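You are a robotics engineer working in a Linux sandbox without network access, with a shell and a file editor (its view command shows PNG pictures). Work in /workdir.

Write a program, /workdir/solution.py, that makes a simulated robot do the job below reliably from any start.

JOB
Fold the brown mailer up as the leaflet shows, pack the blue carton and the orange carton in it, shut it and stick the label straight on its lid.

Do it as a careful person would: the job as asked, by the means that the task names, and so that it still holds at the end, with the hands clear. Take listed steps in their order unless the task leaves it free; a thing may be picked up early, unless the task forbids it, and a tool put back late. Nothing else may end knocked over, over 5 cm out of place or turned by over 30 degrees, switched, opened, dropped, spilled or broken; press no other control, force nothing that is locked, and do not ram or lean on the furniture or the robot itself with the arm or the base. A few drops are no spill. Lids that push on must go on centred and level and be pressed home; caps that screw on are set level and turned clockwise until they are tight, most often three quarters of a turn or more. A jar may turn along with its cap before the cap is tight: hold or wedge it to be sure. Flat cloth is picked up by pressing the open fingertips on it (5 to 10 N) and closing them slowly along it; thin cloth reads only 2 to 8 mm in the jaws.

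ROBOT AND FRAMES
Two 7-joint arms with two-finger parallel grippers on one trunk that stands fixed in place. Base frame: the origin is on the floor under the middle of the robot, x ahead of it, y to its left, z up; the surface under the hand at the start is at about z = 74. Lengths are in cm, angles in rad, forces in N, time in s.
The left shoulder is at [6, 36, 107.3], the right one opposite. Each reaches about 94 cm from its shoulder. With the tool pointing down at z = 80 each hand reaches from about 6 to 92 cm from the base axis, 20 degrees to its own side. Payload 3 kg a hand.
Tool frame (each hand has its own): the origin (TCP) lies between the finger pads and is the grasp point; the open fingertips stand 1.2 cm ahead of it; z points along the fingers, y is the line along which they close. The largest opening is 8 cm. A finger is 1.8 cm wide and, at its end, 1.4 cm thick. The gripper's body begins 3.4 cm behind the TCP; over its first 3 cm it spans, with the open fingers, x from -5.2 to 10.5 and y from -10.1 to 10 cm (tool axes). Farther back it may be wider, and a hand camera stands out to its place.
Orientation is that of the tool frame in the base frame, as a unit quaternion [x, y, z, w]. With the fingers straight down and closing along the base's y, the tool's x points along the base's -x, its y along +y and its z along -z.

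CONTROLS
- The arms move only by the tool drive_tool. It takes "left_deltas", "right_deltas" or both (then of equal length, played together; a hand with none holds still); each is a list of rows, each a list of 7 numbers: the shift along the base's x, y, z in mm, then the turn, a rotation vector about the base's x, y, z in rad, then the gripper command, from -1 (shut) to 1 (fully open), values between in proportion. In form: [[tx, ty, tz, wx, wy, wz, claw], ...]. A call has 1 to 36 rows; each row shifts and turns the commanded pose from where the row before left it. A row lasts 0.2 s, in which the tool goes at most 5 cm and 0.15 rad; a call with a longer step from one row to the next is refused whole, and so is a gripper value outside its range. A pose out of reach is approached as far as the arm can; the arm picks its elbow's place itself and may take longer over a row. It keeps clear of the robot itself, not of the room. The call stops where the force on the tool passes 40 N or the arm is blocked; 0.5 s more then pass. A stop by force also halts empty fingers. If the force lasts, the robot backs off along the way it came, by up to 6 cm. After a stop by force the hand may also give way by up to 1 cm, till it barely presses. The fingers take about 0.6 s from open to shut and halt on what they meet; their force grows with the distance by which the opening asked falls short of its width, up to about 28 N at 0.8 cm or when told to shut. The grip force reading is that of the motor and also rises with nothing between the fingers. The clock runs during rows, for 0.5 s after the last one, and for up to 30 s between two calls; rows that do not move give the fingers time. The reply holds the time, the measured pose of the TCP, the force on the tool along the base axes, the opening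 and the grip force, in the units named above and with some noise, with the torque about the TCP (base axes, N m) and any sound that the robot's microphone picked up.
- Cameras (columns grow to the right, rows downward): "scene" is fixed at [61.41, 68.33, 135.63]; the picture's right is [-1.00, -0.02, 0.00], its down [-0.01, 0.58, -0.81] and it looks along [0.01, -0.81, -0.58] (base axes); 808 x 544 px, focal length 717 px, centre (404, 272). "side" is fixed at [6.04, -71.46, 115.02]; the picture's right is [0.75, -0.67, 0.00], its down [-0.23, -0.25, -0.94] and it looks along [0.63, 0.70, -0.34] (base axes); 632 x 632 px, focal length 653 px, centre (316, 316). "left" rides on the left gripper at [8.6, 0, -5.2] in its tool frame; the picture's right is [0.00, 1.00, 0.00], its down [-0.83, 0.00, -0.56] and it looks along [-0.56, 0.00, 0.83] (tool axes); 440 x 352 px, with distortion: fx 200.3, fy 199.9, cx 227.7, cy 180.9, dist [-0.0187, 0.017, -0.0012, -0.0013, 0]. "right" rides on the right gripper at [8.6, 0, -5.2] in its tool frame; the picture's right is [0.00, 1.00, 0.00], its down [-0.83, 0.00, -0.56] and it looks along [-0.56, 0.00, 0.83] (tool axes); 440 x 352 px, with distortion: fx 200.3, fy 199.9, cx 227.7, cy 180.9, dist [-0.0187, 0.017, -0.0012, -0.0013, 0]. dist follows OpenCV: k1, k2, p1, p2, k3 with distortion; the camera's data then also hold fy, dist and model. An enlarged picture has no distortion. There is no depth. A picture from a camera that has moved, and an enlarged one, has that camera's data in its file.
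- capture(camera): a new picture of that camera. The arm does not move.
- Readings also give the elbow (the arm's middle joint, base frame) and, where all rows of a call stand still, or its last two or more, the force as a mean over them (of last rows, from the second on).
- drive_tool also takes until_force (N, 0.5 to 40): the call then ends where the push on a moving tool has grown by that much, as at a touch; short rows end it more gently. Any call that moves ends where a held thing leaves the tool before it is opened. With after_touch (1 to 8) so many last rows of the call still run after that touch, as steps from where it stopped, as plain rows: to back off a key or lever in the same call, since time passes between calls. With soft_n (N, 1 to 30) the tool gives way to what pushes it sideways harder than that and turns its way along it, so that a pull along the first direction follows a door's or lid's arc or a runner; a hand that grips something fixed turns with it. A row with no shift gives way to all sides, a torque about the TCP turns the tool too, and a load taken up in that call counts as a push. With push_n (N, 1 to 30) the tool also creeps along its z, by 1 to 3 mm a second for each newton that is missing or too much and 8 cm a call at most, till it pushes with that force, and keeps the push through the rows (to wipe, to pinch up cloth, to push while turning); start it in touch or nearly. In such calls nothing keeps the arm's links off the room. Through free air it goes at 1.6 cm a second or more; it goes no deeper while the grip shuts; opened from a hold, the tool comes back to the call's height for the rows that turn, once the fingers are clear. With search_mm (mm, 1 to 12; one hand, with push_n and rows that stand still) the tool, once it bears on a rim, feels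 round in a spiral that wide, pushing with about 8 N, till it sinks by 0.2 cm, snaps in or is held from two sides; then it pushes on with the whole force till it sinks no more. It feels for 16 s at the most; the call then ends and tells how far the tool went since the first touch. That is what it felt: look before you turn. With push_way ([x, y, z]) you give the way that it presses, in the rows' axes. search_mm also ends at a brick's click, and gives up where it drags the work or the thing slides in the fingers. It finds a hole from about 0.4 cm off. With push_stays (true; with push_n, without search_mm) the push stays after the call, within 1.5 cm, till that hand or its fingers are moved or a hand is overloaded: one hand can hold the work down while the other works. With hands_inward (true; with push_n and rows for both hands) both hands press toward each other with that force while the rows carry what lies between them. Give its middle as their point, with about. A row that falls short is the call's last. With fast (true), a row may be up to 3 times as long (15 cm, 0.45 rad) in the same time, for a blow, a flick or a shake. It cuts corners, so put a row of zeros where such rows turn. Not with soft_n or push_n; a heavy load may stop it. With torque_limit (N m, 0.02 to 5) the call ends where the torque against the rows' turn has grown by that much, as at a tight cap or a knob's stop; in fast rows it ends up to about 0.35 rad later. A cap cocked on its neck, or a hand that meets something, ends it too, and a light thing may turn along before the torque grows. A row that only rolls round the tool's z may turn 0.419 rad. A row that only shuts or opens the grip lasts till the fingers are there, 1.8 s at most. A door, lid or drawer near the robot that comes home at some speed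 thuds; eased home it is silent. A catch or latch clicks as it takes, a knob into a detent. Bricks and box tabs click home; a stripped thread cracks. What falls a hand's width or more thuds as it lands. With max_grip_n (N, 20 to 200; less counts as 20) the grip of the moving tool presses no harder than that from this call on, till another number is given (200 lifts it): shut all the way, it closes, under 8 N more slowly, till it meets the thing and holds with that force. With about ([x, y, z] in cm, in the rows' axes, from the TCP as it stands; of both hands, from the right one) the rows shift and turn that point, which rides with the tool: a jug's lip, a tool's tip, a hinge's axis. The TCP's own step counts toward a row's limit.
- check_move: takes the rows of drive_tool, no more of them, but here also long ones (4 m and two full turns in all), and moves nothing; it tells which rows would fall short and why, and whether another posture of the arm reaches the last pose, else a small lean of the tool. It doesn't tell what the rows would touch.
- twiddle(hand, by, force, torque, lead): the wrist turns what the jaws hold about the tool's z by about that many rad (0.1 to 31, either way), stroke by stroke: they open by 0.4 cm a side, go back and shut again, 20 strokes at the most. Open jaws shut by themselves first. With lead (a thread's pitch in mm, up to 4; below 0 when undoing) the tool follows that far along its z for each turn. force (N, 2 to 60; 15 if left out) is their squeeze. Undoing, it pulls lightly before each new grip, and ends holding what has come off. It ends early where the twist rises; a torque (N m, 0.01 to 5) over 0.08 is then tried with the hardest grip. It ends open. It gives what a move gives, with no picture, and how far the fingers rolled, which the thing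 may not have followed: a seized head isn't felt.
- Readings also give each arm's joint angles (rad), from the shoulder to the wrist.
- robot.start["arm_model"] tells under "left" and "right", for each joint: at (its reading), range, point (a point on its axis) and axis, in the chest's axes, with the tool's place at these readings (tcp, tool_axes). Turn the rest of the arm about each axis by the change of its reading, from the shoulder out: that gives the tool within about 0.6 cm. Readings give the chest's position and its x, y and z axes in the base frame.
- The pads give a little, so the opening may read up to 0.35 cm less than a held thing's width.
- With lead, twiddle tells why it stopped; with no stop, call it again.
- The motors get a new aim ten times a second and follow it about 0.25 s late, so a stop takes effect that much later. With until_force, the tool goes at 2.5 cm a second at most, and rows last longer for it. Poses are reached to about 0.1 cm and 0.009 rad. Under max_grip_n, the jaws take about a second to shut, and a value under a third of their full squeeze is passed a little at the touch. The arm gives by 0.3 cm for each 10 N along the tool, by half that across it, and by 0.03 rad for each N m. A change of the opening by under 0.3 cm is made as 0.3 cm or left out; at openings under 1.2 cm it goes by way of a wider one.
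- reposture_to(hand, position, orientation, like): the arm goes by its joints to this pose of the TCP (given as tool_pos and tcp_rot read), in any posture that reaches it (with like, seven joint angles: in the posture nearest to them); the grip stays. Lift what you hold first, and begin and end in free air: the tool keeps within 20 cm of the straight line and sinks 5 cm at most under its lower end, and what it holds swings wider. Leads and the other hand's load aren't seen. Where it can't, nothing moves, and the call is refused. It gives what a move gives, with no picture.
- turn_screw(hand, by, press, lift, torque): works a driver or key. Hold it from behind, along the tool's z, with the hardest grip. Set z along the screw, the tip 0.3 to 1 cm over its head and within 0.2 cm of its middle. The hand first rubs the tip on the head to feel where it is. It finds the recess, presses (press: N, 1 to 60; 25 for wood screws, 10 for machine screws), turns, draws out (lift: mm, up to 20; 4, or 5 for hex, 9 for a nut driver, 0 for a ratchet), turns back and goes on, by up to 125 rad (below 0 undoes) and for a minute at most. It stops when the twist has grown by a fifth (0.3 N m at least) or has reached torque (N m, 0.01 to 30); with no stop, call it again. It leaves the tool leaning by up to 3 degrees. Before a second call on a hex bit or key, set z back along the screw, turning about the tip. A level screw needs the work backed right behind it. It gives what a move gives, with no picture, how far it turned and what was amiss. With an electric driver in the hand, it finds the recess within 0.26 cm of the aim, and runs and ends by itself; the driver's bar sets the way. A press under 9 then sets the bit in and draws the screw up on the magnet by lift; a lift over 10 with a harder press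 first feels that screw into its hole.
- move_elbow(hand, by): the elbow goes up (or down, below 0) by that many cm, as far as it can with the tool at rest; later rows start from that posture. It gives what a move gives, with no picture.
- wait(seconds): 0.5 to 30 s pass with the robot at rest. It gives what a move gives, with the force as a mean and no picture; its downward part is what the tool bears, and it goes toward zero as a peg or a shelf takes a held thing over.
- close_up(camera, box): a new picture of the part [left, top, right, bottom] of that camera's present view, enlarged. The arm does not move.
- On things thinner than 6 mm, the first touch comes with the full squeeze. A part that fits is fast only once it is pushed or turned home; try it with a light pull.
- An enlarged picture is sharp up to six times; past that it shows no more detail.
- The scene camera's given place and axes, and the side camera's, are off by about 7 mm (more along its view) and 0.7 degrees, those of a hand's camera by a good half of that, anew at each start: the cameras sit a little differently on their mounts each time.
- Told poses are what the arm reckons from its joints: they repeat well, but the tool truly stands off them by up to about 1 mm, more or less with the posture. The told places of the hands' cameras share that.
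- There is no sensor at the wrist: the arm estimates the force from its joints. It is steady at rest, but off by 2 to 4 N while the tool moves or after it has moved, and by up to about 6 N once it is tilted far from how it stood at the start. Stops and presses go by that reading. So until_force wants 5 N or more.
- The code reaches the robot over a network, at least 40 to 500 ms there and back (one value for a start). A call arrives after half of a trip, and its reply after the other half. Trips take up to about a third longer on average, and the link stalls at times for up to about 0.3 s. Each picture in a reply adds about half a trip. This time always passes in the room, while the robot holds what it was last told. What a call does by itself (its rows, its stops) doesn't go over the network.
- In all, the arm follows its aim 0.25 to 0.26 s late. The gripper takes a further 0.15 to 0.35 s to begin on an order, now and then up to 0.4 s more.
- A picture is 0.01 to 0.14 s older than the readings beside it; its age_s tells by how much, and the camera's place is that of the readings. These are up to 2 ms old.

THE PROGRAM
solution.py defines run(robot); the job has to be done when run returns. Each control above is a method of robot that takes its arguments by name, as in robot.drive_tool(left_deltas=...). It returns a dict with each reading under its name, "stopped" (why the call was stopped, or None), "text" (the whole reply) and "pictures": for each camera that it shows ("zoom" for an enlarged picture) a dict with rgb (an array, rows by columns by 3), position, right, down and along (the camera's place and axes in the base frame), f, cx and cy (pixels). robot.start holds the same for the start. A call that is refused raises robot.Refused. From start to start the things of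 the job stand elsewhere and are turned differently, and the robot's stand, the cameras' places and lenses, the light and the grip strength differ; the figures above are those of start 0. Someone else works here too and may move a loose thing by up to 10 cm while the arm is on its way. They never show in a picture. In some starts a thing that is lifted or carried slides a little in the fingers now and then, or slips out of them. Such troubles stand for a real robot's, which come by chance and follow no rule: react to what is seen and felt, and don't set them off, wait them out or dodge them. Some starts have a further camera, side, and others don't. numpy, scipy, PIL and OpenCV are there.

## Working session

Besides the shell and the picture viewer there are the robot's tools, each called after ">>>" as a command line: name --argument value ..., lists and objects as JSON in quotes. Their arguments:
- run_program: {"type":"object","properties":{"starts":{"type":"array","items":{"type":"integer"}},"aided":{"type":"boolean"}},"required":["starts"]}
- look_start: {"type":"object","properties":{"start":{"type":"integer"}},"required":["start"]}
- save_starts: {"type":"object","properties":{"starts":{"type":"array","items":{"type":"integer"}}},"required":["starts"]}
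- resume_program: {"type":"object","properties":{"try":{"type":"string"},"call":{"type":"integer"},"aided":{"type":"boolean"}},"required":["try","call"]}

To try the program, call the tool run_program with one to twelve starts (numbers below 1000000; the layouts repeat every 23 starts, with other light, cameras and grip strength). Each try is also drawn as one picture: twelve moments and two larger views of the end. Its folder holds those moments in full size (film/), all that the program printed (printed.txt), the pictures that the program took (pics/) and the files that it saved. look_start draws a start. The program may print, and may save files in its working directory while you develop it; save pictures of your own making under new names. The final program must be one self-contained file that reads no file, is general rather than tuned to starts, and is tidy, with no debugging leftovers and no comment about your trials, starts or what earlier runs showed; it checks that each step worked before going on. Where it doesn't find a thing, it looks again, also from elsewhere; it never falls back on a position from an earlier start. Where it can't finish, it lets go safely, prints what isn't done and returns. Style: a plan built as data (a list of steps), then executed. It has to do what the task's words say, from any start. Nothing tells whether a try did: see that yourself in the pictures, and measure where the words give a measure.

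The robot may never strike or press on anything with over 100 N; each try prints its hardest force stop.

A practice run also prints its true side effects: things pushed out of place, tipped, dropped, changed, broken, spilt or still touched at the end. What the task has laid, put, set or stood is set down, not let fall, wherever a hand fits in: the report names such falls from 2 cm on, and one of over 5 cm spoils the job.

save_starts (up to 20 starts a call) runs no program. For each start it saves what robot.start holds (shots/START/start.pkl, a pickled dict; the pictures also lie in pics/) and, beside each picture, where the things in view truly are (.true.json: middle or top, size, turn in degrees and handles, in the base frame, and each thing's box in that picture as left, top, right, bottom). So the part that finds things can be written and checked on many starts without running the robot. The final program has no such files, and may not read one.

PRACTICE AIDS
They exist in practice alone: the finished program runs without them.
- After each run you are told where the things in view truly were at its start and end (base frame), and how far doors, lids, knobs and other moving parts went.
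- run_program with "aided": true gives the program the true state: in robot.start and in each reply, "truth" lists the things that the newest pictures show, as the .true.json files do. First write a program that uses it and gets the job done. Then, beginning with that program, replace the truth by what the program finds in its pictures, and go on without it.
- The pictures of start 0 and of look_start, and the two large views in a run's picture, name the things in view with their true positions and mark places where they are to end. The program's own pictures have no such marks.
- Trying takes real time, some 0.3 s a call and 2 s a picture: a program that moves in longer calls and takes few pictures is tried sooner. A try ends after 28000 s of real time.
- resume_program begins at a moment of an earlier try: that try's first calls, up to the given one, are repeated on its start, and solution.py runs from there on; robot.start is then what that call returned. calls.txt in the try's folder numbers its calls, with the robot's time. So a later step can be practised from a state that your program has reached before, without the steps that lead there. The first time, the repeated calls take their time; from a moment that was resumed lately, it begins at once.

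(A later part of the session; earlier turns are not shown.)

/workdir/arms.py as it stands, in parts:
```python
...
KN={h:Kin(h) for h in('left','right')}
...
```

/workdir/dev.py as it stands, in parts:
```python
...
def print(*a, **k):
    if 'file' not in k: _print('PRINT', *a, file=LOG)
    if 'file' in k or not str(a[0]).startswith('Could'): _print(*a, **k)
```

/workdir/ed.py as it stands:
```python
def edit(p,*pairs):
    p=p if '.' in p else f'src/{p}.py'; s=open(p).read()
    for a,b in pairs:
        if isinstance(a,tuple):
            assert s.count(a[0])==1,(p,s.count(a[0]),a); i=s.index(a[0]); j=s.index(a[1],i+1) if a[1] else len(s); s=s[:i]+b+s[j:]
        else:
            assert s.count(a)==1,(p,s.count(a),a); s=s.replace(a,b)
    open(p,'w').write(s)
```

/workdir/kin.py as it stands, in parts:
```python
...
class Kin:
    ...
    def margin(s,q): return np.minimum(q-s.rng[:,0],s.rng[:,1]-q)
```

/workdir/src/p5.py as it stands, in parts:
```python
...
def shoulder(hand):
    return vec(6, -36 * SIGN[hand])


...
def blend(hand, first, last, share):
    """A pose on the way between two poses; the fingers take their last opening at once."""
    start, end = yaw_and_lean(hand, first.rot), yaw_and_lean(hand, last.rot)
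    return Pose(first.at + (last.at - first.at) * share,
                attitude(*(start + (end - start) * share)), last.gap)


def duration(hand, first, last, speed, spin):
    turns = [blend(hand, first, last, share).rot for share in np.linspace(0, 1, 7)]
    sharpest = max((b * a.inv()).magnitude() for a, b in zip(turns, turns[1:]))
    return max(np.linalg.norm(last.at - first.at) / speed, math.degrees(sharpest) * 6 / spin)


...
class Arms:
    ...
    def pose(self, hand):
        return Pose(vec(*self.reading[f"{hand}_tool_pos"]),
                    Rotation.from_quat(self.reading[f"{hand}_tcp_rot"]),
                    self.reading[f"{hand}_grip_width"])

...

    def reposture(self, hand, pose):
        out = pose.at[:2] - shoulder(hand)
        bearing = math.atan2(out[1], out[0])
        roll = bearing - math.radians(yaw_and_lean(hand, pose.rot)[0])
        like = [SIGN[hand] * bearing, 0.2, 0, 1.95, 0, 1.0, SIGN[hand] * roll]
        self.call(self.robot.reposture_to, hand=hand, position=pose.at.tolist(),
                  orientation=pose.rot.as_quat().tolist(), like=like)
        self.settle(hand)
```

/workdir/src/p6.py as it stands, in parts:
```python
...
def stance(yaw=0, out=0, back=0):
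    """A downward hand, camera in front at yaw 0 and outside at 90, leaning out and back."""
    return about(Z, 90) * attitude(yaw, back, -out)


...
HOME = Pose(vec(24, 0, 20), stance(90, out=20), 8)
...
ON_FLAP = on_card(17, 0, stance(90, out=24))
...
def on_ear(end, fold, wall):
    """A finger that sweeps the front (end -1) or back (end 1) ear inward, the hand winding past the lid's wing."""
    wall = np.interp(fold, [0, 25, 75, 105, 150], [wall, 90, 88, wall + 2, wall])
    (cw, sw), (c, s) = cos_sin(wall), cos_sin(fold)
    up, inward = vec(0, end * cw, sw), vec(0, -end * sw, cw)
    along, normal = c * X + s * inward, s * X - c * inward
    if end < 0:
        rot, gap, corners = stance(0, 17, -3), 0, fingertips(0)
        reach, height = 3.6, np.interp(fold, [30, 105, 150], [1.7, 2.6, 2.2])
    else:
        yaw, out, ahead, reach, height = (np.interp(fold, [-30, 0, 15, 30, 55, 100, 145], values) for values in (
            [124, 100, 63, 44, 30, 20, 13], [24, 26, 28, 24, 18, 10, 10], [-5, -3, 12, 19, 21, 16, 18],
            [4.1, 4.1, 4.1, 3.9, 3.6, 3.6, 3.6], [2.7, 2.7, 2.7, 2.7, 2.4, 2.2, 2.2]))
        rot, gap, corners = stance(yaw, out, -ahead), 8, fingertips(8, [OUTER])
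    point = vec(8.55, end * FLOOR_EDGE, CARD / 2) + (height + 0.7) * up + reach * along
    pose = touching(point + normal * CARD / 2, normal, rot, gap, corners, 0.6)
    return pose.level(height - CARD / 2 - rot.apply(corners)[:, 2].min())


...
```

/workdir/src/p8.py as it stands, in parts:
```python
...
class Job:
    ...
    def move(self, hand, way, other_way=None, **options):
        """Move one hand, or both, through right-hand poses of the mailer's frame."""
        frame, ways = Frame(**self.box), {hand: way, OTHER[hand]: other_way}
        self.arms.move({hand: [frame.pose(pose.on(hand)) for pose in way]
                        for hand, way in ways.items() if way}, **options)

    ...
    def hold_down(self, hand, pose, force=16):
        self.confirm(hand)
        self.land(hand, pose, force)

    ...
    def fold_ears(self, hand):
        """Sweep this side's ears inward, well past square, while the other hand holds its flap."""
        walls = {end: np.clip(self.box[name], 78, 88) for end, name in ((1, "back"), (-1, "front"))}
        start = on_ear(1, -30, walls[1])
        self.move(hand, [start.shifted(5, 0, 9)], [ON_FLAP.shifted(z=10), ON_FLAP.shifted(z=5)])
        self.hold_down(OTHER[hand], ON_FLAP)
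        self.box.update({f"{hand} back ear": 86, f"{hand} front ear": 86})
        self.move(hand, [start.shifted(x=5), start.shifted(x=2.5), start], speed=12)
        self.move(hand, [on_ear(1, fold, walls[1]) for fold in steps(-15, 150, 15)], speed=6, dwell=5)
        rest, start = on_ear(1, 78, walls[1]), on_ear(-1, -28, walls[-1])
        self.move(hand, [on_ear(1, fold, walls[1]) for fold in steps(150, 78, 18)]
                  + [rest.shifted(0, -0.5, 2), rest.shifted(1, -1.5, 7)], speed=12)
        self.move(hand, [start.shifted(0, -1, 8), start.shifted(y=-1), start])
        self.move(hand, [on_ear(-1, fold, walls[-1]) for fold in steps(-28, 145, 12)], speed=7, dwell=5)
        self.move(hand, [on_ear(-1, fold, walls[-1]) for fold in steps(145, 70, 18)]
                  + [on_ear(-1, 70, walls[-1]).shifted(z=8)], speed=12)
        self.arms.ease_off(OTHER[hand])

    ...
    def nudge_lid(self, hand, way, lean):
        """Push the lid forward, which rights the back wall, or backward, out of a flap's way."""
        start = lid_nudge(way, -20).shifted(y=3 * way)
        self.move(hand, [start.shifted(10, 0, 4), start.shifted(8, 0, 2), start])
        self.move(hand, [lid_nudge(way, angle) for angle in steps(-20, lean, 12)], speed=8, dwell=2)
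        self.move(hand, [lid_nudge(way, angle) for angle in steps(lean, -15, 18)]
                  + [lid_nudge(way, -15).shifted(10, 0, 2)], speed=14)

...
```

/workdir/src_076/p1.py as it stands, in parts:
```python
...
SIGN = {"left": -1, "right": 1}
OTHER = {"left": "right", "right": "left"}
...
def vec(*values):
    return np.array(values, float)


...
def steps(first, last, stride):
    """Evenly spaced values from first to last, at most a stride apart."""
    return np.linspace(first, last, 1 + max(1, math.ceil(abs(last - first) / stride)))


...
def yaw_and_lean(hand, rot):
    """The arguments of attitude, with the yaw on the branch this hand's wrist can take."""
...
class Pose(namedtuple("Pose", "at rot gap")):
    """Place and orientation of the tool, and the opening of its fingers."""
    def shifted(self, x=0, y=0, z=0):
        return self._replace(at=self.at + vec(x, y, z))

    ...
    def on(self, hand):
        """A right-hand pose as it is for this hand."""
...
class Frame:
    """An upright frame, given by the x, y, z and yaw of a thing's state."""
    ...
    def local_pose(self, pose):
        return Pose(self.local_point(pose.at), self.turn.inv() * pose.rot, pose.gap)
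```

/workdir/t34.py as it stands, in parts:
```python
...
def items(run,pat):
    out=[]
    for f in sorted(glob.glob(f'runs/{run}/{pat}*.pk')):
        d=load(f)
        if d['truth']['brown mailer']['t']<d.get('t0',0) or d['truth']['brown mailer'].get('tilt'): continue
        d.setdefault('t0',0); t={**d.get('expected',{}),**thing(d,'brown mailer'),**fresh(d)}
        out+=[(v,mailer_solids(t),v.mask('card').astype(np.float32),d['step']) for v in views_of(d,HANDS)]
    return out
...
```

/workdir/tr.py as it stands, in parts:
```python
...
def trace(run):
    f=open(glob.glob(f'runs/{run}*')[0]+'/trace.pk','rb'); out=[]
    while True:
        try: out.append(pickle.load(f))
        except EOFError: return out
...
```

```bash
cd /workdir && python3 - <<'E'
from ed import edit
edit('p6',('''        yaw, out, ahead, reach, height = (np.interp(fold, [-30, 0, 15, 30, 55, 100, 145], values) for values in (
            [124, 100, 63, 44, 30, 20, 13], [24, 26, 28, 24, 18, 10, 10], [-5, -3, 12, 19, 21, 16, 18],
            [4.1, 4.1, 4.1, 3.9, 3.6, 3.6, 3.6], [2.7, 2.7, 2.7, 2.7, 2.4, 2.2, 2.2]))
''','''        yaw, out, ahead, reach, height = (np.interp(fold, [-30, 0, 25, 55, 100, 145], values) for values in (
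            [78, 68, 50, 33, 20, 13], [31, 29, 24, 15, 10, 10], [6, 11, 19, 18, 16, 18],
            [4, 4, 3.8, 3.6, 3.6, 3.6], [2.6, 2.6, 2.4, 2.2, 2.2, 2.2]))
'''))
edit('p8',('''        walls = {end: np.clip(self.box[name], 78, 88) for end, name in ((1, "back"), (-1, "front"))}
        start = on_ear(1, -30, walls[1])
        self.move(hand, [start.shifted(5, 0, 9)], [ON_FLAP.shifted(z=10), ON_FLAP.shifted(z=5)])
        self.hold_down(OTHER[hand], ON_FLAP)
        self.box.update({f"{hand} back ear": 86, f"{hand} front ear": 86})
        self.move(hand, [start.shifted(x=5), start.shifted(x=2.5), start], speed=12)
        self.move(hand, [on_ear(1, fold, walls[1]) for fold in steps(-15, 150, 15)], speed=6, dwell=5)
''','''        self.move(OTHER[hand], [ON_FLAP.shifted(z=10), ON_FLAP.shifted(z=5)])
        self.hold_down(OTHER[hand], ON_FLAP)
        if self.box["back"] > 81:
            self.nudge_lid(hand, -1, 25)
        self.box.update({"back": 79, f"{hand} back ear": 86, f"{hand} front ear": 86})
        walls = {1: 79, -1: np.clip(self.box["front"], 78, 88)}
        start = on_ear(1, -30, walls[1])
        self.move(hand, [Pose(vec(24, 6, 18), stance(30, 15), 8), start.shifted(4, 0, 9)])
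        self.move(hand, [start.shifted(x=4), start.shifted(x=2), start], speed=12)
        self.move(hand, [on_ear(1, fold, walls[1]) for fold in steps(-12.5, 150, 12.5)], speed=6, dwell=5)
'''))
E
cat ds.py | head -30; python3 dry.py 0 5 18 21 | grep -v bulge
```

```text
"""dataset helpers"""
import sys,pickle,glob,zlib,time
for f in sorted(glob.glob('src/p*.py')): exec(compile(open(f).read(),f,'exec'))
np.set_printoptions(precision=2,suppress=True,linewidth=220)
LONG = {'front': 'front wall', 'back': 'back wall', 'lid': 'lid', 'tuck': 'tuck flap'}
SHORT = {'front': 'fw', 'back': 'bw', 'lid': 'l', 'tuck': 'tf'}
for _s in HANDS:
    for _k, _v, _a in (('front ear',) * 2 + ('fe',), ('back ear',) * 2 + ('be',), ('outer', 'outer wall', 'o'), ('top', 'wall top', 't'), ('inner', 'inner wall', 'i'), ('wing', 'lid wing', 'w')):
        LONG[f'{_s} {_k}'] = f'{_s} {_v}'; SHORT[f'{_s} {_k}'] = _s[0].upper() + _a
def load(f): return pickle.loads(zlib.decompress(open(f,'rb').read()))
def thing(d,name,z=74):
    t=d['truth'][name]; return dict(x=t['centre'][0],y=t['centre'][1],z=z,yaw=t['yaw'])
def true_box(d): return {**thing(d,'brown mailer'),**{k:d['truth'][v]['now'] for k,v in LONG.items() if v in d['truth']}}
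def views_of(d,cams=None): return [View(c,p,d['mounts'].get(c,np.zeros(6))) for c,p,n in d['pics'] if cams is None or c in cams]
def overlay(v,solids=None,scale=1,col=(255,0,255),im=None):
    if im is None: im=cv2.resize((v.rgb.clip(0,1)*255).astype(np.uint8),None,fx=scale,fy=scale,interpolation=cv2.INTER_CUBIC)
    for c in solids or []:
        h=cv2.convexHull(np.round(((v.project(c)+.5)*scale-.5)*16).astype(np.int32)); cv2.polylines(im,[h],True,col,1,cv2.LINE_AA,4)
    return im
def sheet(ims,cols,name='v/a.png'):
    H=max(i.shape[0] for i in ims); W=max(i.shape[1] for i in ims)
    ims=[cv2.copyMakeBorder(i,0,H-i.shape[0],0,W-i.shape[1],0) for i in ims]; ims+=[ims[0]*0]*(-len(ims)%cols)
    cv2.imwrite(name,np.vstack([np.hstack(ims[i:i+cols]) for i in range(0,len(ims),cols)])[...,::-1])
0 site 51,-8 bench 58 t=666 {'moveo': 1, 'slidem': 2} blocked 3
     ('fold the front wall up', 329, 'l', 'reach') (np.float64(0.5), 'q7')
     ('fold the front wall up', 331, 'l', 'reach') (np.float64(0.0), 'q7')
     ('fold the front wall up', 44, 'l', 'reach') (np.float64(1.0), 'q7')
5 site 51,-24 bench 58 t=661 {'moveb': 1, 'moveo': 1, 'slidem': 1} blocked 0
     ('move the blue carton a', 191, 'r', 'reach') (np.float64(0.9), 'q7')
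     ('move the blue carton a', 210, 'r', 'reach') (np.float64(0.0), 'q7')
     ('move the blue carton a', 211, 'r', 'reach') (np.float64(0.0), 'q7')
     ('move the blue carton a', 213, 'r', 'reach') (np.float64(0.0), 'q7')
     ('move the blue carton a', 214, 'r', 'reach') (np.float64(0.0), 'q7')
     ('move the blue carton a', 254, 'r', 'reach') (np.float64(0.0), 'q7')
18 site 61,8 bench 61 t=650 {'moveo': 1, 'slidem': 2} blocked 0
21 site 56,-8 bench 57 t=619 {'slidem': 1} blocked 0
     ('fold the front wall up', 329, 'l', 'reach') (np.float64(0.3), 'q7')
     ('fold the front wall up', 331, 'l', 'reach') (np.float64(0.0), 'q7')
     ('fold the right ears in', 397, 'r', 'reach') (np.float64(0.2), 'q6')
     ('fold the right ears in', 398, 'r', 'reach') (np.float64(3.8), 'q6')
     ('fold the right ears in', 44, 'r', 'reach') (np.float64(111.4), 'q2')
     ('fold the left ears in', 392, 'l', 'reach') (np.float64(4.0), 'q6')
     ('fold the left ears in', 394, 'l', 'reach') (np.float64(2.0), 'q5')
     ('fold the left ears in', 396, 'l', 'reach') (np.float64(0.0), 'q5')
     ('fold the left ears in', 397, 'l', 'reach') (np.float64(3.5), 'q5')
     ('fold the left ears in', 398, 'l', 'reach') (np.float64(5.8), 'q5')
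     ('fold the left ears in', 44, 'l', 'reach') (np.float64(57.9), 'q6')
```

```bash
cd /workdir && cat arms.py | head -70; cat kin.py | head -60; cat tr.py; python3 tr.py 082_start227 144 156; python3 tr.py 082_start219 112 123
```

```text
import numpy as np
from kin import Kin
KN={h:Kin(h) for h in('left','right')}
def caps(h,q):
    """capsules: name, a, b, radius"""
    tp,R,P,X=KN[h].fk(np.array(q,float)); S,E,W,J=P[1],P[3],P[5],P[6]; z=R[:,2]; k=1 if h=='right' else -1; f=X[4]*np.sign(X[4]@(W-E))
    return [('upper',S,E,6.5),('fore',W-38.4*f,W,5.5),('bulge',W+7.5*k*X[5],W-15*f+6.5*k*X[5],5.5),('wrist',W,J,5.),('flange',J-12*z,tp-11*z,4.6)],(S,E,W,J,X)
def segd(a,b,c,d,n=25):
    t=np.linspace(0,1,n)[:,None]; U=a+(b-a)*t; V=c+(d-c)*t; return np.linalg.norm(U[:,None]-V[None],axis=2).min()
def armarm(ql,qr): return sorted((round(float(segd(a[1],a[2],b[1],b[2])-a[3]-b[3]),1),a[0],b[0]) for a in caps('left',ql)[0] for b in caps('right',qr)[0])[:3]
def solve(h,p,R,q0=None):
    k=1 if h=='right' else -1; az=np.arctan2(p[1]+36*k,p[0]-6)
    if q0 is None:
        up=-R.apply([0,0,1]); from scipy.spatial.transform import Rotation as Ro
        ax=np.cross(up,[0,0,1]); n=np.linalg.norm(ax); x=-(Ro.from_rotvec(ax/max(n,1e-9)*np.arctan2(n,up[2]))*R).apply([1,0,0]); yaw=(np.arctan2(x[1],x[0])-k*1.3+np.pi)%(2*np.pi)+k*1.3-np.pi
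        q0=[k*az,.2,0,1.95,0,1.,k*(az-yaw)]
    return KN[h].ik(p,R,q0)
def report(B,L=None,R=None,prev=None):
    Q={}; out=''
    for h,q in(('left',L),('right',R)):
        if q is None: continue
        Q[h],e=solve(h,B.P(q[0]),B.R*q[1],prev and prev.get(h)); m=KN[h].margin(Q[h]); low=min((min(c[1][2],c[2][2])-c[3]-74,c[0]) for c in caps(h,Q[h])[0])
        out+=f"{h[0]}{Q[h].round(1)} e={e:.1f} m={m.min():.2f}@{m.argmin()+1} low={low[0]:.0f} "
    if len(Q)==2: out+=str(armarm(Q['left'],Q['right'])[0])
    return out,Q
if __name__=='__main__':
    np.set_printoptions(precision=2,suppress=True,linewidth=200)
    ql=[0.447,0.349,0.145,2.203,-0.087,0.597,0.653]; qr=[0.101,1.485,1.126,0.813,-0.86,1.484,-2.358]
    for h,q in(('left',ql),('right',qr)):
        tp,R,P,X=KN[h].fk(np.array(q)); print(tp,'\n',np.c_[P,X])
    print(armarm(ql,qr))
    print(caps('right',[0.311,0.986,-0.096,1.295,0.122,0.845,0.611])[0][1])
import numpy as np, pickle
from scipy.spatial.transform import Rotation as Ro
_S=pickle.load(open('/workdir/shots/0/start.pkl','rb'))
MODEL=_S['arm_model']; CH=np.array([0,0.02,107.29])
def rot(a,t):
    K=np.array([[0,-a[2],a[1]],[a[2],0,-a[0]],[-a[1],a[0],0]]); return np.eye(3)+np.sin(t)*K+(1-np.cos(t))*K@K
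class Kin:
    def __init__(s,h):
        m=MODEL[h]; s.at=np.array(m['at']); s.rng=np.array(m['range']); s.pt=np.array(m['point'])+CH
        s.ax=np.array(m['axis']); s.ax/=np.linalg.norm(s.ax,axis=1)[:,None]; s.tcp=np.array(m['tcp'])+CH; s.R0=np.array(m['tool_axes']).T
    def fk(s,q):
        R=np.eye(3); t=np.zeros(3); P=[];X=[]
        for i in range(7):
            P.append(R@s.pt[i]+t); X.append(R@s.ax[i]); r=rot(s.ax[i],q[i]-s.at[i])
            t=t+R@(s.pt[i]-r@s.pt[i]); R=R@r
        return R@s.tcp+t,R@s.R0,np.array(P),np.array(X)
    def ik(s,p,R,q,n=60,center=0.0):
        R=R.as_matrix(); q=np.array(q,float); mid=s.rng.mean(1); half=(s.rng[:,1]-s.rng[:,0])/2
        for i in range(n):
            tp,tR,P,X=s.fk(q); e=np.r_[(p-tp)/30,Ro.from_matrix(R@tR.T).as_rotvec()]
            if np.linalg.norm(e)<1e-4 and center==0: break
            J=np.vstack([np.cross(X,tp-P).T/30,X.T]); Jp=J.T@np.linalg.inv(J@J.T+1e-4*np.eye(6))
            d=Jp@e; g=-((q-mid)/half)**5*center; d=d+g-Jp@(J@g)
            d*=min(1,.4/max(1e-9,np.abs(d).max())); q=np.clip(q+d,s.rng[:,0],s.rng[:,1])
        tp,tR,P,X=s.fk(q)
        return q,np.linalg.norm(p-tp)+30*Ro.from_matrix(R@tR.T).magnitude()
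    def margin(s,q): return np.minimum(q-s.rng[:,0],s.rng[:,1]-q)
import pickle,glob,sys,numpy as np
np.set_printoptions(precision=2,suppress=True,linewidth=200)
def trace(run):
    f=open(glob.glob(f'runs/{run}*')[0]+'/trace.pk','rb'); out=[]
    while True:
        try: out.append(pickle.load(f))
        except EOFError: return out
if __name__=='__main__':
    import arms as AR
    for e in trace(sys.argv[1]):
        r=e['r']
        if 'left_joint angles' in r and int(sys.argv[2])<=e['n']<=int(sys.argv[3]):
            print(e['n'],e['where'][0],*[f"{h[0].upper()}{np.round(r[h+'_tool_pos']).astype(int)}{np.array(r[h+'_joint angles']).round(1)}" for h in('left','right')],AR.armarm(r['left_joint angles'],r['right_joint angles'])[0])
144 land:1156 L[59  9 76][ 0.6  0.7 -0.2  2.   1.1  0.5 -2.1] R[ 63 -22  87][-0.3  0.4  0.5  2.2  0.8  0.3 -1.7] (19.4, 'bulge', 'bulge')
145 land:1157 L[59  9 76][ 0.6  0.7 -0.2  2.   1.1  0.5 -2.1] R[ 63 -22  87][-0.3  0.4  0.5  2.2  0.8  0.3 -1.7] (19.5, 'bulge', 'bulge')
146 land:1158 L[59  9 76][ 0.6  0.7 -0.2  2.   1.1  0.5 -2.1] R[ 63 -22  87][-0.3  0.4  0.5  2.2  0.8  0.3 -1.7] (19.6, 'bulge', 'bulge')
147 fold_ears:1463 L[59  9 76][ 0.6  0.7 -0.2  2.   1.1  0.5 -2.1] R[ 63 -17  78][-0.2  0.7  0.6  2.1  0.8  0.1 -1.7] (13.1, 'bulge', 'bulge')
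148 fold_ears:1464 L[59  9 76][ 0.6  0.7 -0.2  2.   1.1  0.5 -2.1] R[ 60 -10  78][ 0.7  0.6 -0.2  2.1  1.   0.1 -0.6] (1.4, 'bulge', 'bulge')
149 fold_ears:1464 L[59  9 76][ 0.6  0.7 -0.2  2.   1.1  0.5 -2.1] R[ 60 -10  78][ 0.7  0.6 -0.2  2.1  1.   0.1 -0.6] (1.4, 'bulge', 'bulge')
150 fold_ears:1466 L[59  9 76][ 0.6  0.7 -0.2  2.   1.1  0.5 -2.1] R[ 57 -15  85][ 0.6  0.4 -0.1  2.4  0.9  0.1 -0.8] (7.9, 'bulge', 'bulge')
151 fold_ears:1468 L[59  9 76][ 0.6  0.7 -0.2  2.   1.1  0.5 -2.1] R[ 50 -19  77][ 0.6  0.4 -0.1  2.4  1.2  0.3 -0.7] (11.7, 'bulge', 'bulge')
152 fold_ears:1469 L[59  9 76][ 0.6  0.7 -0.2  2.   1.1  0.5 -2.1] R[ 56 -15  78][ 0.6  0.5 -0.2  2.2  1.   0.4 -0.5] (7.3, 'bulge', 'bulge')
153 fold_ears:1469 L[59  9 76][ 0.6  0.7 -0.2  2.   1.1  0.5 -2.1] R[ 56 -15  78][ 0.6  0.5 -0.2  2.2  1.   0.4 -0.5] (7.3, 'bulge', 'bulge')
154 fold_ears:1470 L[59  9 76][ 0.6  0.7 -0.2  2.   1.1  0.5 -2.1] R[ 56 -20  86][ 0.6  0.3 -0.3  2.3  0.8  0.5 -0.4] (13.7, 'bulge', 'bulge')
155 fold_ears:1472 L[59  9 78][ 0.6  0.6 -0.2  2.   1.1  0.5 -2.1] R[ 56 -20  86][ 0.6  0.3 -0.3  2.3  0.8  0.5 -0.4] (13.6, 'bulge', 'bulge')
156 go_home:1125 L[63 16 94][ 0.7  0.3 -0.4  2.   0.7  0.8 -1.8] R[ 63 -32  94][ 0.2  0.3 -0.3  2.1  0.6  0.9 -2. ] (33.0, 'bulge', 'bulge')
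112 land:1156 L[57  3 76][ 0.4  0.7  0.1  2.   0.9  0.4 -1.8] R[ 61 -28  87][-0.4  0.4  0.5  2.3  0.9  0.4 -1.8] (21.3, 'bulge', 'bulge')
113 land:1157 L[57  3 76][ 0.4  0.7  0.1  2.   0.9  0.4 -1.8] R[ 61 -28  87][-0.4  0.4  0.5  2.3  0.9  0.4 -1.8] (21.4, 'bulge', 'bulge')
114 land:1158 L[57  3 76][ 0.4  0.7  0.1  2.   0.9  0.4 -1.8] R[ 61 -28  87][-0.4  0.4  0.5  2.3  0.9  0.4 -1.8] (21.4, 'bulge', 'bulge')
115 fold_ears:1463 L[57  3 76][ 0.4  0.7  0.1  2.   0.9  0.4 -1.8] R[ 61 -23  78][-0.3  0.7  0.6  2.2  1.   0.2 -2. ] (15.0, 'bulge', 'bulge')
116 fold_ears:1464 L[57  3 76][ 0.4  0.7  0.1  2.   0.9  0.4 -1.8] R[ 58 -16  78][ 0.4  0.6  0.1  2.3  0.9 -0.1 -0.7] (0.4, 'bulge', 'bulge')
117 fold_ears:1464 L[57  3 76][ 0.4  0.7  0.1  2.   0.9  0.4 -1.8] R[ 58 -16  78][ 0.4  0.6  0.1  2.3  0.9 -0.1 -0.7] (0.4, 'bulge', 'bulge')
118 fold_ears:1466 L[57  3 76][ 0.4  0.7  0.1  2.   0.9  0.4 -1.8] R[ 55 -21  85][ 0.1  0.3  0.3  2.5  0.8  0.  -0.9] (8.6, 'bulge', 'bulge')
119 fold_ears:1468 L[57  3 76][ 0.4  0.7  0.1  2.   0.9  0.4 -1.8] R[ 48 -25  77][ 0.1  0.4  0.2  2.5  1.   0.2 -0.7] (11.8, 'bulge', 'bulge')
120 fold_ears:1469 L[57  3 76][ 0.4  0.7  0.1  2.   0.9  0.3 -1.8] R[ 55 -21  78][ 0.2  0.5  0.1  2.3  0.8  0.3 -0.5] (8.0, 'bulge', 'bulge')
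121 fold_ears:1469 L[57  3 76][ 0.4  0.7  0.1  2.   0.9  0.3 -1.8] R[ 55 -21  78][ 0.2  0.5  0.1  2.3  0.8  0.3 -0.5] (8.0, 'bulge', 'bulge')
122 fold_ears:1470 L[57  3 76][ 0.4  0.7  0.1  2.   0.9  0.3 -1.8] R[ 54 -26  86][ 0.2  0.2 -0.   2.5  0.7  0.4 -0.4] (15.0, 'bulge', 'bulge')
123 fold_ears:1472 L[57  3 77][ 0.4  0.6  0.1  2.   0.8  0.4 -1.8] R[ 54 -26  86][ 0.2  0.2 -0.   2.4  0.7  0.4 -0.4] (14.5, 'bulge', 'bulge')
```

```bash
cd /workdir && for s in 248 249 251 253; do echo $s; python3 tr.py 083_start$s 0 400 | grep fold_ears | head -12 | sed 's/L\[.*R\[/R[/' | cut -c1-100; done; python3 -c "
import kin;print(kin.Kin('right').rng, kin.Kin('left').rng)"
```

```text
248
115 fold_ears:1468 R[ 65 -11  86][-0.1  0.6  0.4  1.9  0.3  0.7 -2.1] (25.9, 'bulge', 'bulge')
120 fold_ears:1471 R[65 -6 77][ 0.   0.8  0.4  1.8  0.3  0.5 -2.1] (20.8, 'bulge', 'bulge')
121 fold_ears:1472 R[62  6 78][ 1.1  0.9 -0.4  1.8  0.8  0.3 -0.1] (6.7, 'bulge', 'bulge')
122 fold_ears:1472 R[62  6 78][ 1.1  0.9 -0.4  1.8  0.8  0.3 -0.1] (6.7, 'bulge', 'bulge')
123 fold_ears:1474 R[59  0 85][ 1.   0.6 -0.3  2.1  0.8  0.2 -0.5] (12.2, 'bulge', 'bulge')
124 fold_ears:1476 R[52 -3 77][ 0.9  0.6 -0.3  2.2  1.1  0.4 -0.3] (14.3, 'bulge', 'bulge')
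125 fold_ears:1477 R[58  1 78][ 0.9  0.7 -0.3  1.9  1.   0.5 -0.2] (9.7, 'bulge', 'bulge')
126 fold_ears:1477 R[58  1 78][ 0.9  0.7 -0.3  1.9  1.   0.5 -0.2] (9.7, 'bulge', 'bulge')
127 fold_ears:1478 R[58 -4 86][ 1.   0.5 -0.4  2.1  0.9  0.6 -0.1] (15.6, 'bulge', 'bulge')
128 fold_ears:1480 R[58 -4 86][ 1.   0.5 -0.4  2.1  0.9  0.6 -0.1] (15.3, 'bulge', 'bulge')
132 fold_ears:1468 R[61 -9 81][ 0.6  0.6 -0.2  2.   1.   0.6 -2. ] (24.7, 'bulge', 'bulge')
137 fold_ears:1471 R[61 -9 76][ 0.6  0.7 -0.1  2.   1.   0.5 -2. ] (19.0, 'bulge', 'bulge')
249
144 fold_ears:1468 R[ 62 -43  86][-0.5  0.5  0.3  2.   0.3  0.9 -2.6] (29.9, 'bulge', 'bulge')
149 fold_ears:1471 R[ 62 -38  77][-0.5  0.6  0.3  2.   0.3  0.7 -2.6] (24.1, 'bulge', 'bulge')
150 fold_ears:1472 R[ 58 -26  78][ 0.1  0.5  0.3  2.3  1.2 -0.1 -1.2] (3.8, 'bulge', 'bulge')
151 fold_ears:1472 R[ 58 -26  78][ 0.1  0.5  0.3  2.3  1.2 -0.1 -1.2] (3.7, 'bulge', 'bulge')
152 fold_ears:1474 R[ 55 -31  85][-0.2  0.3  0.4  2.5  1.1  0.1 -1.4] (12.1, 'bulge', 'bulge')
153 fold_ears:1476 R[ 48 -35  77][-0.2  0.4  0.2  2.6  0.9  0.3 -0.9] (14.7, 'bulge', 'bulge')
154 fold_ears:1477 R[ 55 -31  78][-0.1  0.4  0.2  2.4  0.7  0.3 -0.6] (11.5, 'bulge', 'bulge')
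155 fold_ears:1477 R[ 55 -31  78][-0.1  0.4  0.2  2.4  0.7  0.3 -0.6] (11.5, 'bulge', 'bulge')
156 fold_ears:1478 R[ 54 -36  86][-0.1  0.2  0.1  2.4  0.6  0.5 -0.6] (18.2, 'bulge', 'bulge')
157 fold_ears:1480 R[ 54 -36  86][-0.1  0.2  0.1  2.4  0.6  0.5 -0.6] (17.7, 'bulge', 'bulge')
161 fold_ears:1468 R[ 57 -41  81][-0.4  0.4  0.2  2.2  0.6  0.6 -2.3] (27.5, 'bulge', 'bulge')
166 fold_ears:1471 R[ 57 -41  76][-0.4  0.6  0.2  2.2  0.6  0.5 -2.3] (22.6, 'bulge', 'bulge')
251
85 fold_ears:1468 R[ 63 -27  86][-0.2  0.4  0.3  2.1  0.5  0.8 -2.4] (25.4, 'bulge', 'bulge')
90 fold_ears:1471 R[ 63 -22  77][-0.1  0.7  0.3  2.   0.5  0.6 -2.4] (19.7, 'bulge', 'bulge')
91 fold_ears:1472 R[60 -9 78][ 0.1  0.9  0.6  1.7  2.1 -0.5 -2. ] (1.9, 'bulge', 'fore')
92 fold_ears:1472 R[60 -9 78][ 0.1  0.9  0.6  1.7  2.1 -0.5 -2. ] (1.9, 'bulge', 'fore')
93 fold_ears:1474 R[ 57 -15  85][-0.3  0.7  0.9  2.   2.1 -0.5 -2.3] (10.5, 'bulge', 'fore')
94 fold_ears:1476 R[ 50 -19  77][-0.4  0.8  0.8  2.   2.5 -0.5 -2.4] (16.0, 'bulge', 'fore')
95 fold_ears:1477 R[ 56 -19  78][-0.2  0.9  0.6  1.7  2.9 -0.6 -2.8] (20.8, 'bulge', 'fore')
111 fold_ears:1468 R[ 66 -25  86][-0.3  0.5  0.4  1.9  0.3  0.8 -2.4] (27.6, 'bulge', 'bulge')
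116 fold_ears:1471 R[ 66 -21  77][-0.2  0.7  0.4  1.9  0.3  0.6 -2.3] (22.1, 'bulge', 'bulge')
117 fold_ears:1472 R[62 -8 78][ 0.7  0.7 -0.2  2.1  1.   0.1 -0.6] (1.9, 'bulge', 'bulge')
118 fold_ears:1472 R[62 -8 78][ 0.7  0.7 -0.2  2.1  1.   0.1 -0.6] (1.9, 'bulge', 'bulge')
119 fold_ears:1474 R[ 59 -14  85][ 0.5  0.4 -0.   2.3  1.   0.1 -0.9] (9.8, 'bulge', 'bulge')
253
128 fold_ears:1468 R[ 62 -27  86][-0.3  0.4  0.4  2.1  0.4  0.7 -2.4] (24.7, 'bulge', 'bulge')
133 fold_ears:1471 R[ 62 -22  77][-0.2  0.7  0.4  2.1  0.4  0.5 -2.4] (18.9, 'bulge', 'bulge')
134 fold_ears:1472 R[ 58 -10  78][ 0.1  0.9  0.7  1.8  2.  -0.5 -1.9] (0.6, 'bulge', 'fore')
135 fold_ears:1472 R[ 58 -10  78][ 0.1  0.9  0.7  1.8  2.  -0.5 -1.9] (0.6, 'bulge', 'fore')
136 fold_ears:1474 R[ 55 -15  85][-0.3  0.7  0.9  2.1  2.  -0.4 -2.2] (9.2, 'bulge', 'fore')
137 fold_ears:1476 R[ 48 -19  77][-0.4  0.8  0.9  2.1  2.4 -0.5 -2.2] (14.5, 'bulge', 'fore')
138 fold_ears:1477 R[ 55 -15  78][-0.1  0.9  0.6  1.7  2.8 -0.6 -2.7] (14.5, 'bulge', 'fore')
139 fold_ears:1477 R[ 55 -15  78][-0.1  0.9  0.6  1.7  2.8 -0.6 -2.7] (14.5, 'bulge', 'fore')
140 fold_ears:1478 R[ 54 -20  81][-0.3  0.8  0.7  1.8  2.8 -0.6 -2.7] (19.4, 'bulge', 'wrist')
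156 fold_ears:1468 R[ 58 -25  81][-0.2  0.5  0.4  2.3  0.6  0.5 -2. ] (26.2, 'bulge', 'bulge')
161 fold_ears:1471 R[ 58 -25  76][-0.2  0.6  0.4  2.2  0.6  0.4 -2.1] (25.5, 'bulge', 'bulge')
172 fold_ears:1468 R[ 58 -25  81][-0.3  0.5  0.4  2.3  0.6  0.4 -2. ] (26.2, 'bulge', 'bulge')
[[-2.86234  2.86234]
 [-1.72788  1.72788]
 [-2.86234  2.86234]
 [ 0.10472  3.03687]
 [-2.86234  2.86234]
 [-0.57596  3.12414]
 [-3.64774  2.07694]] [[-2.86234  2.86234]
 [-1.72788  1.72788]
 [-2.86234  2.86234]
 [ 0.10472  3.03687]
 [-2.86234  2.86234]
 [-0.57596  3.12414]
 [-3.64774  2.07694]]
```

```bash
cd /workdir && cat > t61.py <<'E'
import glob,numpy as np
from tr import trace
np.set_printoptions(precision=1,suppress=True,linewidth=200)
for d in sorted(glob.glob('runs/08[12]_*')+glob.glob('runs/07[78]_*')):
    try: T=trace(d[5:])
    except Exception: continue
    out=[]
    for i,e in enumerate(T):
        if e['where'] and e['where'][0].startswith('fold_ears') and i and T[i-1]['where'][0].startswith('land') :
            h='right' if 'right_deltas' in e['kw'] else 'left'
            qs=[np.array(T[i+k]['r'].get(h+'_joint angles',[0]*7))[[0,2,4,5]] for k in (0,1,3) if i+k<len(T)]
            out.append(f"{h[0]} {np.round(e['r'][h+'_tool_pos'][:2])} "+' '.join(map(str,qs)))
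    print(d[5:],' | '.join(out[:2]))
E
python3 t61.py
```

```text
077_start184 
077_start186 r [ 63. -17.] [-0.2  0.6  0.9  0.1] [ 0.7 -0.2  1.   0.1] [ 0.6 -0.1  0.9  0.1] | l [63.  1.] [0.5 0.1 1.3 0.3] [ 1.2 -0.5  0.9  0.3] [ 1.2 -0.5  0.9  0.2]
077_start188 r [ 62. -17.] [-0.2  0.6  0.9  0.1] [ 0.7 -0.1  1.1  0. ] [ 0.6 -0.1  0.9  0.1] | l [62.  1.] [0.4 0.3 1.1 0.1] [ 1.2 -0.5  0.9  0.3] [ 1.2 -0.5  0.9  0.2]
077_start190 r [ 63. -17.] [-0.3  0.6  0.8  0.1] [ 0.7 -0.1  1.   0. ] [ 0.6 -0.1  0.9  0.1] | l [64.  1.] [0.4 0.2 1.2 0.2] [ 1.2 -0.5  0.9  0.3] [ 1.2 -0.5  0.9  0.2]
077_start191 r [ 63. -17.] [0.1 0.3 1.2 0.3] [ 0.8 -0.2  1.   0.1] [ 0.6 -0.1  0.9  0.1] | l [64.  1.] [0.1 0.5 0.5 0. ] [ 1.1 -0.4  0.8  0.2] [ 1.1 -0.4  0.7  0.2]
077_start193 
077_start194 
077_start195 r [ 63. -17.] [-0.2  0.6  0.9  0.1] [ 0.7 -0.1  1.   0.1] [ 0.6 -0.1  0.9  0.1] | l [63.  1.] [0.3 0.3 1.  0.1] [ 1.2 -0.5  0.9  0.3] [ 1.1 -0.4  0.8  0.2]
078_start197 r [ 63. -26.] [-0.4  0.6  0.9  0.3] [-0.4  0.6  0.9  0.3] [-0.4  0.5  0.9  0.3] | r [ 63. -21.] [-0.4  0.6  0.8  0.1] [ 0.5 -0.   1.   0. ] [0.4 0.1 0.8 0.1]
078_start198 r [ 63. -17.] [-0.2  0.6  0.9  0.1] [ 0.7 -0.1  1.   0.1] [ 0.6 -0.1  0.9  0.1] | r [ 64. -18.] [0.3 0.  1.3 0.4] [ 0.6 -0.1  1.1  0.1] [ 0.6 -0.1  1.   0.1]
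078_start199 r [ 61. -13.] [-0.2  0.6  0.9  0. ] [ 0.9 -0.2  1.   0.1] [ 0.8 -0.2  0.9  0.1] | r [ 63. -14.] [ 0.4 -0.1  1.4  0.4] [ 0.8 -0.2  1.2  0.1] [ 0.8 -0.2  1.1  0.1]
078_start200 r [ 62. -28.] [-0.4  0.6  0.9  0.3] [-0.4  0.6  0.9  0.3] [-0.4  0.6  0.9  0.3] | r [ 62. -23.] [-0.4  0.6  0.9  0.1] [ 0.3  0.2  0.8 -0.1] [-0.   0.4  0.7  0. ]
078_start203 
078_start205 r [ 61. -17.] [-0.3  0.6  1.   0.1] [ 0.1  0.6  2.  -0.5] [-0.3  0.9  2.  -0.5] | r [ 63. -17.] [-0.2  0.6  0.9  0.1] [ 0.7 -0.1  1.   0. ] [ 0.6 -0.1  0.9  0.1]
078_start206 r [63. -2.] [0.1 0.5 0.7 0. ] [0.1 0.5 0.7 0. ] [0.1 0.5 0.7 0. ] | r [63. -0.] [ 0.1  0.5  0.5 -0. ] [ 0.1  0.5  0.5 -0. ] [ 0.1  0.5  0.5 -0. ]
078_start207 r [ 63. -18.] [-0.3  0.6  0.9  0.1] [-0.3  0.6  0.9  0.1] [-0.3  0.6  0.9  0.1] | r [ 63. -16.] [-0.3  0.7  0.6  0.1] [-0.3  0.7  0.6  0.1] [-0.3  0.7  0.6  0.1]
078_start214 r [ 63. -22.] [-0.4  0.6  0.9  0.2] [-0.4  0.6  0.9  0.2] [-0.4  0.6  0.9  0.2] | r [ 63. -17.] [-0.3  0.7  0.7  0.1] [ 0.7 -0.1  1.   0. ] [ 0.6 -0.1  0.9  0.1]
078_start216 r [ 62. -34.] [-0.5  0.5  0.9  0.3] [-0.5  0.5  0.9  0.3] [-0.5  0.5  0.9  0.3] | r [ 62. -31.] [-0.5  0.6  0.8  0.3] [-0.1  0.4  1.1  0. ] [-0.1  0.3  1.1  0. ]
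078_start217 r [63.  1.] [0.1 0.5 0.5 0. ] [ 1.1 -0.4  0.8  0.3] [ 1.1 -0.4  0.7  0.2] | r [64.  1.] [ 0.6 -0.   1.3  0.3] [ 1.2 -0.5  0.9  0.3] [ 1.2 -0.5  0.9  0.3]
078_start218 r [ 63. -17.] [-0.3  0.6  0.9  0.1] [ 0.7 -0.2  1.   0.1] [ 0.6 -0.1  0.9  0.1] | r [ 64. -17.] [0.3 0.  1.3 0.4] [ 0.7 -0.1  1.   0.1] [ 0.6 -0.1  0.9  0.1]Traceback (most recent call last):
  File "/workdir/t61.py", line 9, in <module>
    if e['where'] and e['where'][0].startswith('fold_ears') and i and T[i-1]['where'][0].startswith('land') :
                                                                      ~~~~~~~~~~~~~~~^^^
IndexError: list index out of range
```

```bash
cd /workdir && cat > t62.py <<'E'
from dry import *
def home_q(h,p,q3):
    o=p.at[:2]-shoulder(h); b=math.atan2(o[1],o[0]); q=vec(SIGN[h]*b-q3,.2,q3,1.95,0,1,SIGN[h]*(b-math.radians(yaw_and_lean(h,p.rot)[0])))
    K=AR.KN[h]
    for _ in range(8):
        q,e=K.ik(p.at,p.rot,q); d=q3-q[2]; q[2]+=d; q[0]-=d
    return K.ik(p.at,p.rot,q)[0]
def follow(h,F,way,q):
    way=[F.pose(w.on(h)) for w in way]; Q=[];E=[]
    for a,c in zip(way,way[1:]):
        for t in steps(0,1,1/max(2,duration(h,a,c,15,42)/.2))[1:]:
            p=blend(h,a,c,t); q,e=AR.KN[h].ik(p.at,p.rot,q,n=12); Q.append(q); E.append(e)
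    return np.array(Q),max(E)
if __name__=='__main__':
  h='right'
  for wp in (1,0):
   for q3 in (.3,0,-.3):
    print('waypoint',wp,'q3',q3)
    for bx in (55,57,59):
        out=''
        for by in (-26,-20,-14,-8,-2,6,12):
            F=Frame(bx,by,74,-90); H=Frame(63,np.clip(by,-26,10),74,-90).pose(HOME); q=home_q(h,H,q3); s=on_ear(1,-30,79); f=on_ear(-1,-28,86)
            way=[F.local_pose(H)]+[Pose(vec(24, 6, 18), stance(30, 15), 8)]*wp+[s.shifted(4,0,9),s.shifted(x=4),s]+[on_ear(1,a,79) for a in steps(-12.5,150,12.5)]+[on_ear(1,78,79),on_ear(1,78,79).shifted(1,-1.5,7),f.shifted(0,-1,8),f]+[on_ear(-1,a,86) for a in steps(-28,145,24)]
            Q,e=follow(h,F,way,q); out+=f' | {by}: q5 {Q[:,4].max():.1f} q6 {Q[:,5].min():+.1f} e{e:.0f}'
        print(' ',bx,out)
E
python3 t62.py
```

```text
waypoint 1 q3 0.3
  55  | -26: q5 1.3 q6 -0.1 e0 | -20: q5 2.5 q6 -0.6 e2 | -14: q5 2.4 q6 -0.6 e1 | -8: q5 2.4 q6 -0.6 e1 | -2: q5 2.4 q6 -0.6 e1 | 6: q5 1.4 q6 -0.3 e0 | 12: q5 1.3 q6 -0.2 e0
  57  | -26: q5 1.2 q6 -0.1 e0 | -20: q5 1.3 q6 -0.1 e0 | -14: q5 1.4 q6 -0.2 e0 | -8: q5 1.5 q6 -0.3 e0 | -2: q5 1.4 q6 -0.3 e0 | 6: q5 1.3 q6 -0.2 e0 | 12: q5 1.2 q6 -0.2 e0
  59  | -26: q5 1.1 q6 -0.0 e0 | -20: q5 1.1 q6 -0.0 e0 | -14: q5 1.2 q6 -0.1 e0 | -8: q5 1.2 q6 -0.2 e0 | -2: q5 1.2 q6 -0.2 e0 | 6: q5 1.2 q6 -0.2 e0 | 12: q5 1.1 q6 -0.1 e0
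waypoint 1 q3 0
  55  | -26: q5 1.5 q6 -0.1 e0 | -20: q5 1.7 q6 -0.1 e0 | -14: q5 2.4 q6 -0.6 e1 | -8: q5 2.5 q6 -0.6 e1 | -2: q5 2.6 q6 -0.6 e0 | 6: q5 2.7 q6 -0.6 e2 | 12: q5 1.4 q6 -0.2 e0
  57  | -26: q5 1.4 q6 -0.0 e0 | -20: q5 1.5 q6 -0.0 e0 | -14: q5 1.6 q6 -0.1 e0 | -8: q5 1.7 q6 -0.1 e0 | -2: q5 2.6 q6 -0.6 e2 | 6: q5 2.9 q6 -0.6 e4 | 12: q5 1.3 q6 -0.1 e0
  59  | -26: q5 1.3 q6 +0.0 e0 | -20: q5 1.4 q6 +0.0 e0 | -14: q5 1.5 q6 -0.0 e0 | -8: q5 1.6 q6 -0.0 e0 | -2: q5 1.6 q6 -0.1 e0 | 6: q5 1.3 q6 -0.1 e0 | 12: q5 1.2 q6 -0.1 e0
waypoint 1 q3 -0.3
  55  | -26: q5 1.6 q6 +0.0 e0 | -20: q5 1.7 q6 -0.0 e0 | -14: q5 1.8 q6 -0.0 e0 | -8: q5 1.9 q6 -0.1 e0 | -2: q5 1.9 q6 -0.1 e0 | 6: q5 1.9 q6 -0.1 e0 | 12: q5 1.7 q6 -0.0 e0
  57  | -26: q5 1.5 q6 +0.1 e0 | -20: q5 1.6 q6 +0.0 e0 | -14: q5 1.7 q6 +0.0 e0 | -8: q5 1.8 q6 +0.0 e0 | -2: q5 1.8 q6 +0.0 e0 | 6: q5 1.7 q6 +0.0 e0 | 12: q5 1.5 q6 +0.0 e0
  59  | -26: q5 1.5 q6 +0.1 e0 | -20: q5 1.6 q6 +0.1 e0 | -14: q5 1.6 q6 +0.1 e0 | -8: q5 1.7 q6 +0.1 e0 | -2: q5 1.7 q6 +0.0 e0 | 6: q5 1.6 q6 +0.1 e0 | 12: q5 1.4 q6 +0.1 e0
waypoint 0 q3 0.3
  55  | -26: q5 1.3 q6 -0.1 e0 | -20: q5 2.5 q6 -0.6 e2 | -14: q5 2.7 q6 -0.6 e0 | -8: q5 2.4 q6 -0.6 e1 | -2: q5 2.4 q6 -0.6 e1 | 6: q5 1.4 q6 -0.3 e0 | 12: q5 1.3 q6 -0.2 e0
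  57  | -26: q5 1.2 q6 -0.1 e0 | -20: q5 1.3 q6 -0.1 e0 | -14: q5 1.4 q6 -0.2 e0 | -8: q5 2.6 q6 -0.6 e2 | -2: q5 1.4 q6 -0.3 e0 | 6: q5 1.3 q6 -0.2 e0 | 12: q5 1.2 q6 -0.2 e0
  59  | -26: q5 1.1 q6 -0.0 e0 | -20: q5 1.2 q6 -0.0 e0 | -14: q5 1.2 q6 -0.1 e0 | -8: q5 1.3 q6 -0.2 e0 | -2: q5 1.2 q6 -0.2 e0 | 6: q5 1.2 q6 -0.2 e0 | 12: q5 1.2 q6 -0.1 e0
waypoint 0 q3 0
  55  | -26: q5 1.5 q6 -0.1 e0 | -20: q5 1.7 q6 -0.1 e0 | -14: q5 2.4 q6 -0.6 e1 | -8: q5 2.5 q6 -0.6 e1 | -2: q5 2.6 q6 -0.6 e1 | 6: q5 2.7 q6 -0.6 e2 | 12: q5 1.5 q6 -0.2 e0
  57  | -26: q5 1.4 q6 -0.0 e0 | -20: q5 1.5 q6 -0.0 e0 | -14: q5 1.7 q6 -0.1 e0 | -8: q5 1.7 q6 -0.1 e0 | -2: q5 1.8 q6 -0.1 e0 | 6: q5 1.7 q6 -0.1 e0 | 12: q5 1.3 q6 -0.1 e0
  59  | -26: q5 1.3 q6 +0.0 e0 | -20: q5 1.4 q6 +0.0 e0 | -14: q5 1.5 q6 -0.0 e0 | -8: q5 1.6 q6 -0.0 e0 | -2: q5 1.6 q6 -0.0 e0 | 6: q5 1.4 q6 -0.1 e0 | 12: q5 1.2 q6 -0.0 e0
waypoint 0 q3 -0.3
  55  | -26: q5 1.6 q6 +0.0 e0 | -20: q5 1.7 q6 -0.0 e0 | -14: q5 1.8 q6 -0.0 e0 | -8: q5 1.9 q6 -0.1 e0 | -2: q5 1.9 q6 -0.1 e0 | 6: q5 1.9 q6 -0.0 e0 | 12: q5 1.7 q6 -0.0 e0
  57  | -26: q5 1.5 q6 +0.1 e0 | -20: q5 1.6 q6 +0.0 e0 | -14: q5 1.7 q6 +0.0 e0 | -8: q5 1.8 q6 +0.0 e0 | -2: q5 1.8 q6 +0.0 e0 | 6: q5 1.7 q6 +0.0 e0 | 12: q5 1.6 q6 +0.0 e0
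  59  | -26: q5 1.5 q6 +0.1 e0 | -20: q5 1.6 q6 +0.1 e0 | -14: q5 1.6 q6 +0.1 e0 | -8: q5 1.7 q6 +0.1 e0 | -2: q5 1.7 q6 +0.1 e0 | 6: q5 1.6 q6 +0.1 e0 | 12: q5 1.4 q6 +0.1 e0
```

```bash
cd /workdir && python3 - <<'E'
from ed import edit
edit('p5',('''    def reposture(self, hand, pose):
''','''    def reposture(self, hand, pose, swivel=0):
        """Go to the pose with the elbow over the line from shoulder to hand, or swivelled inward from there."""
'''),('like = [SIGN[hand] * bearing, 0.2, 0, 1.95','like = [SIGN[hand] * bearing + swivel, 0.2, -swivel, 1.95'))
edit('p8',('''        self.move(OTHER[hand], [ON_FLAP.shifted(z=10), ON_FLAP.shifted(z=5)])
        self.hold_down(OTHER[hand], ON_FLAP)
        if self.box["back"] > 81:''','''        self.arms.reposture(hand, self.arms.aim[hand], swivel=0.5)
        self.move(OTHER[hand], [ON_FLAP.shifted(z=10), ON_FLAP.shifted(z=5)])
        self.hold_down(OTHER[hand], ON_FLAP)
        if self.box["back"] > 81:'''),('[Pose(vec(24, 6, 18), stance(30, 15), 8), start.shifted(4, 0, 9)]','[start.shifted(5, 0, 14), start.shifted(4, 0, 7)]'))
E
cat > t63.py <<'E'
import glob,numpy as np,sys,collections
from tr import trace
import kin
np.set_printoptions(precision=2,suppress=True,linewidth=200)
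K=kin.Kin('right'); W=collections.defaultdict(list)
for pat in sys.argv[1:]:
  for d in sorted(glob.glob(f'runs/{pat}*')):
    for e in trace(d[5:]):
        for h in('left','right'):
            if e['where'] and h+'_deltas' in e['kw']:
                q=np.array(e['r'][h+'_joint angles']); m=K.margin(q); w=[x.split(':')[0] for x in e['where']]
                if m.min()<.25 or abs(q[4])>1.9: W[w[-1] if w[-1]!='look' else w[0],h[0],int(m.argmin())+1].append((round(float(m.min()),2),d[5:8]+d[-3:],e['n']))
for k,v in W.items(): print(k,len(v),len({x[1] for x in v}),sorted(v)[:3])
E
python3 t63.py 082 081 080; python3 dry.py 21 10 | grep -v bulge
```

```text
('fold_front', 'l', 7) 6 5 [(0.01, '082223', 84), (0.06, '082227', 85), (0.18, '082223', 89)]
('slide', 'r', 4) 4 3 [(0.16, '082223', 54), (0.17, '081203', 58), (0.17, '082226', 54)]
('carry', 'r', 4) 1 1 [(0.21, '082223', 129)]
('stick_label', 'l', 4) 1 1 [(0.47, '082223', 338)]
('fold_front', 'r', 7) 3 2 [(0.0, '082224', 86), (0.01, '082229', 43), (0.22, '082224', 91)]
('stick_label', 'l', 7) 4 1 [(0.0, '082227', 369), (0.19, '082227', 370), (0.22, '082227', 372)]
21 site 56,-8 bench 57 t=620 {'slidem': 1} blocked 0
     ('fold the front wall up', 329, 'l', 'reach') (np.float64(0.3), 'q7')
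     ('fold the front wall up', 331, 'l', 'reach') (np.float64(0.0), 'q7')
10 site 56,10 bench 58 t=643 {'slidem': 2} blocked 0
```

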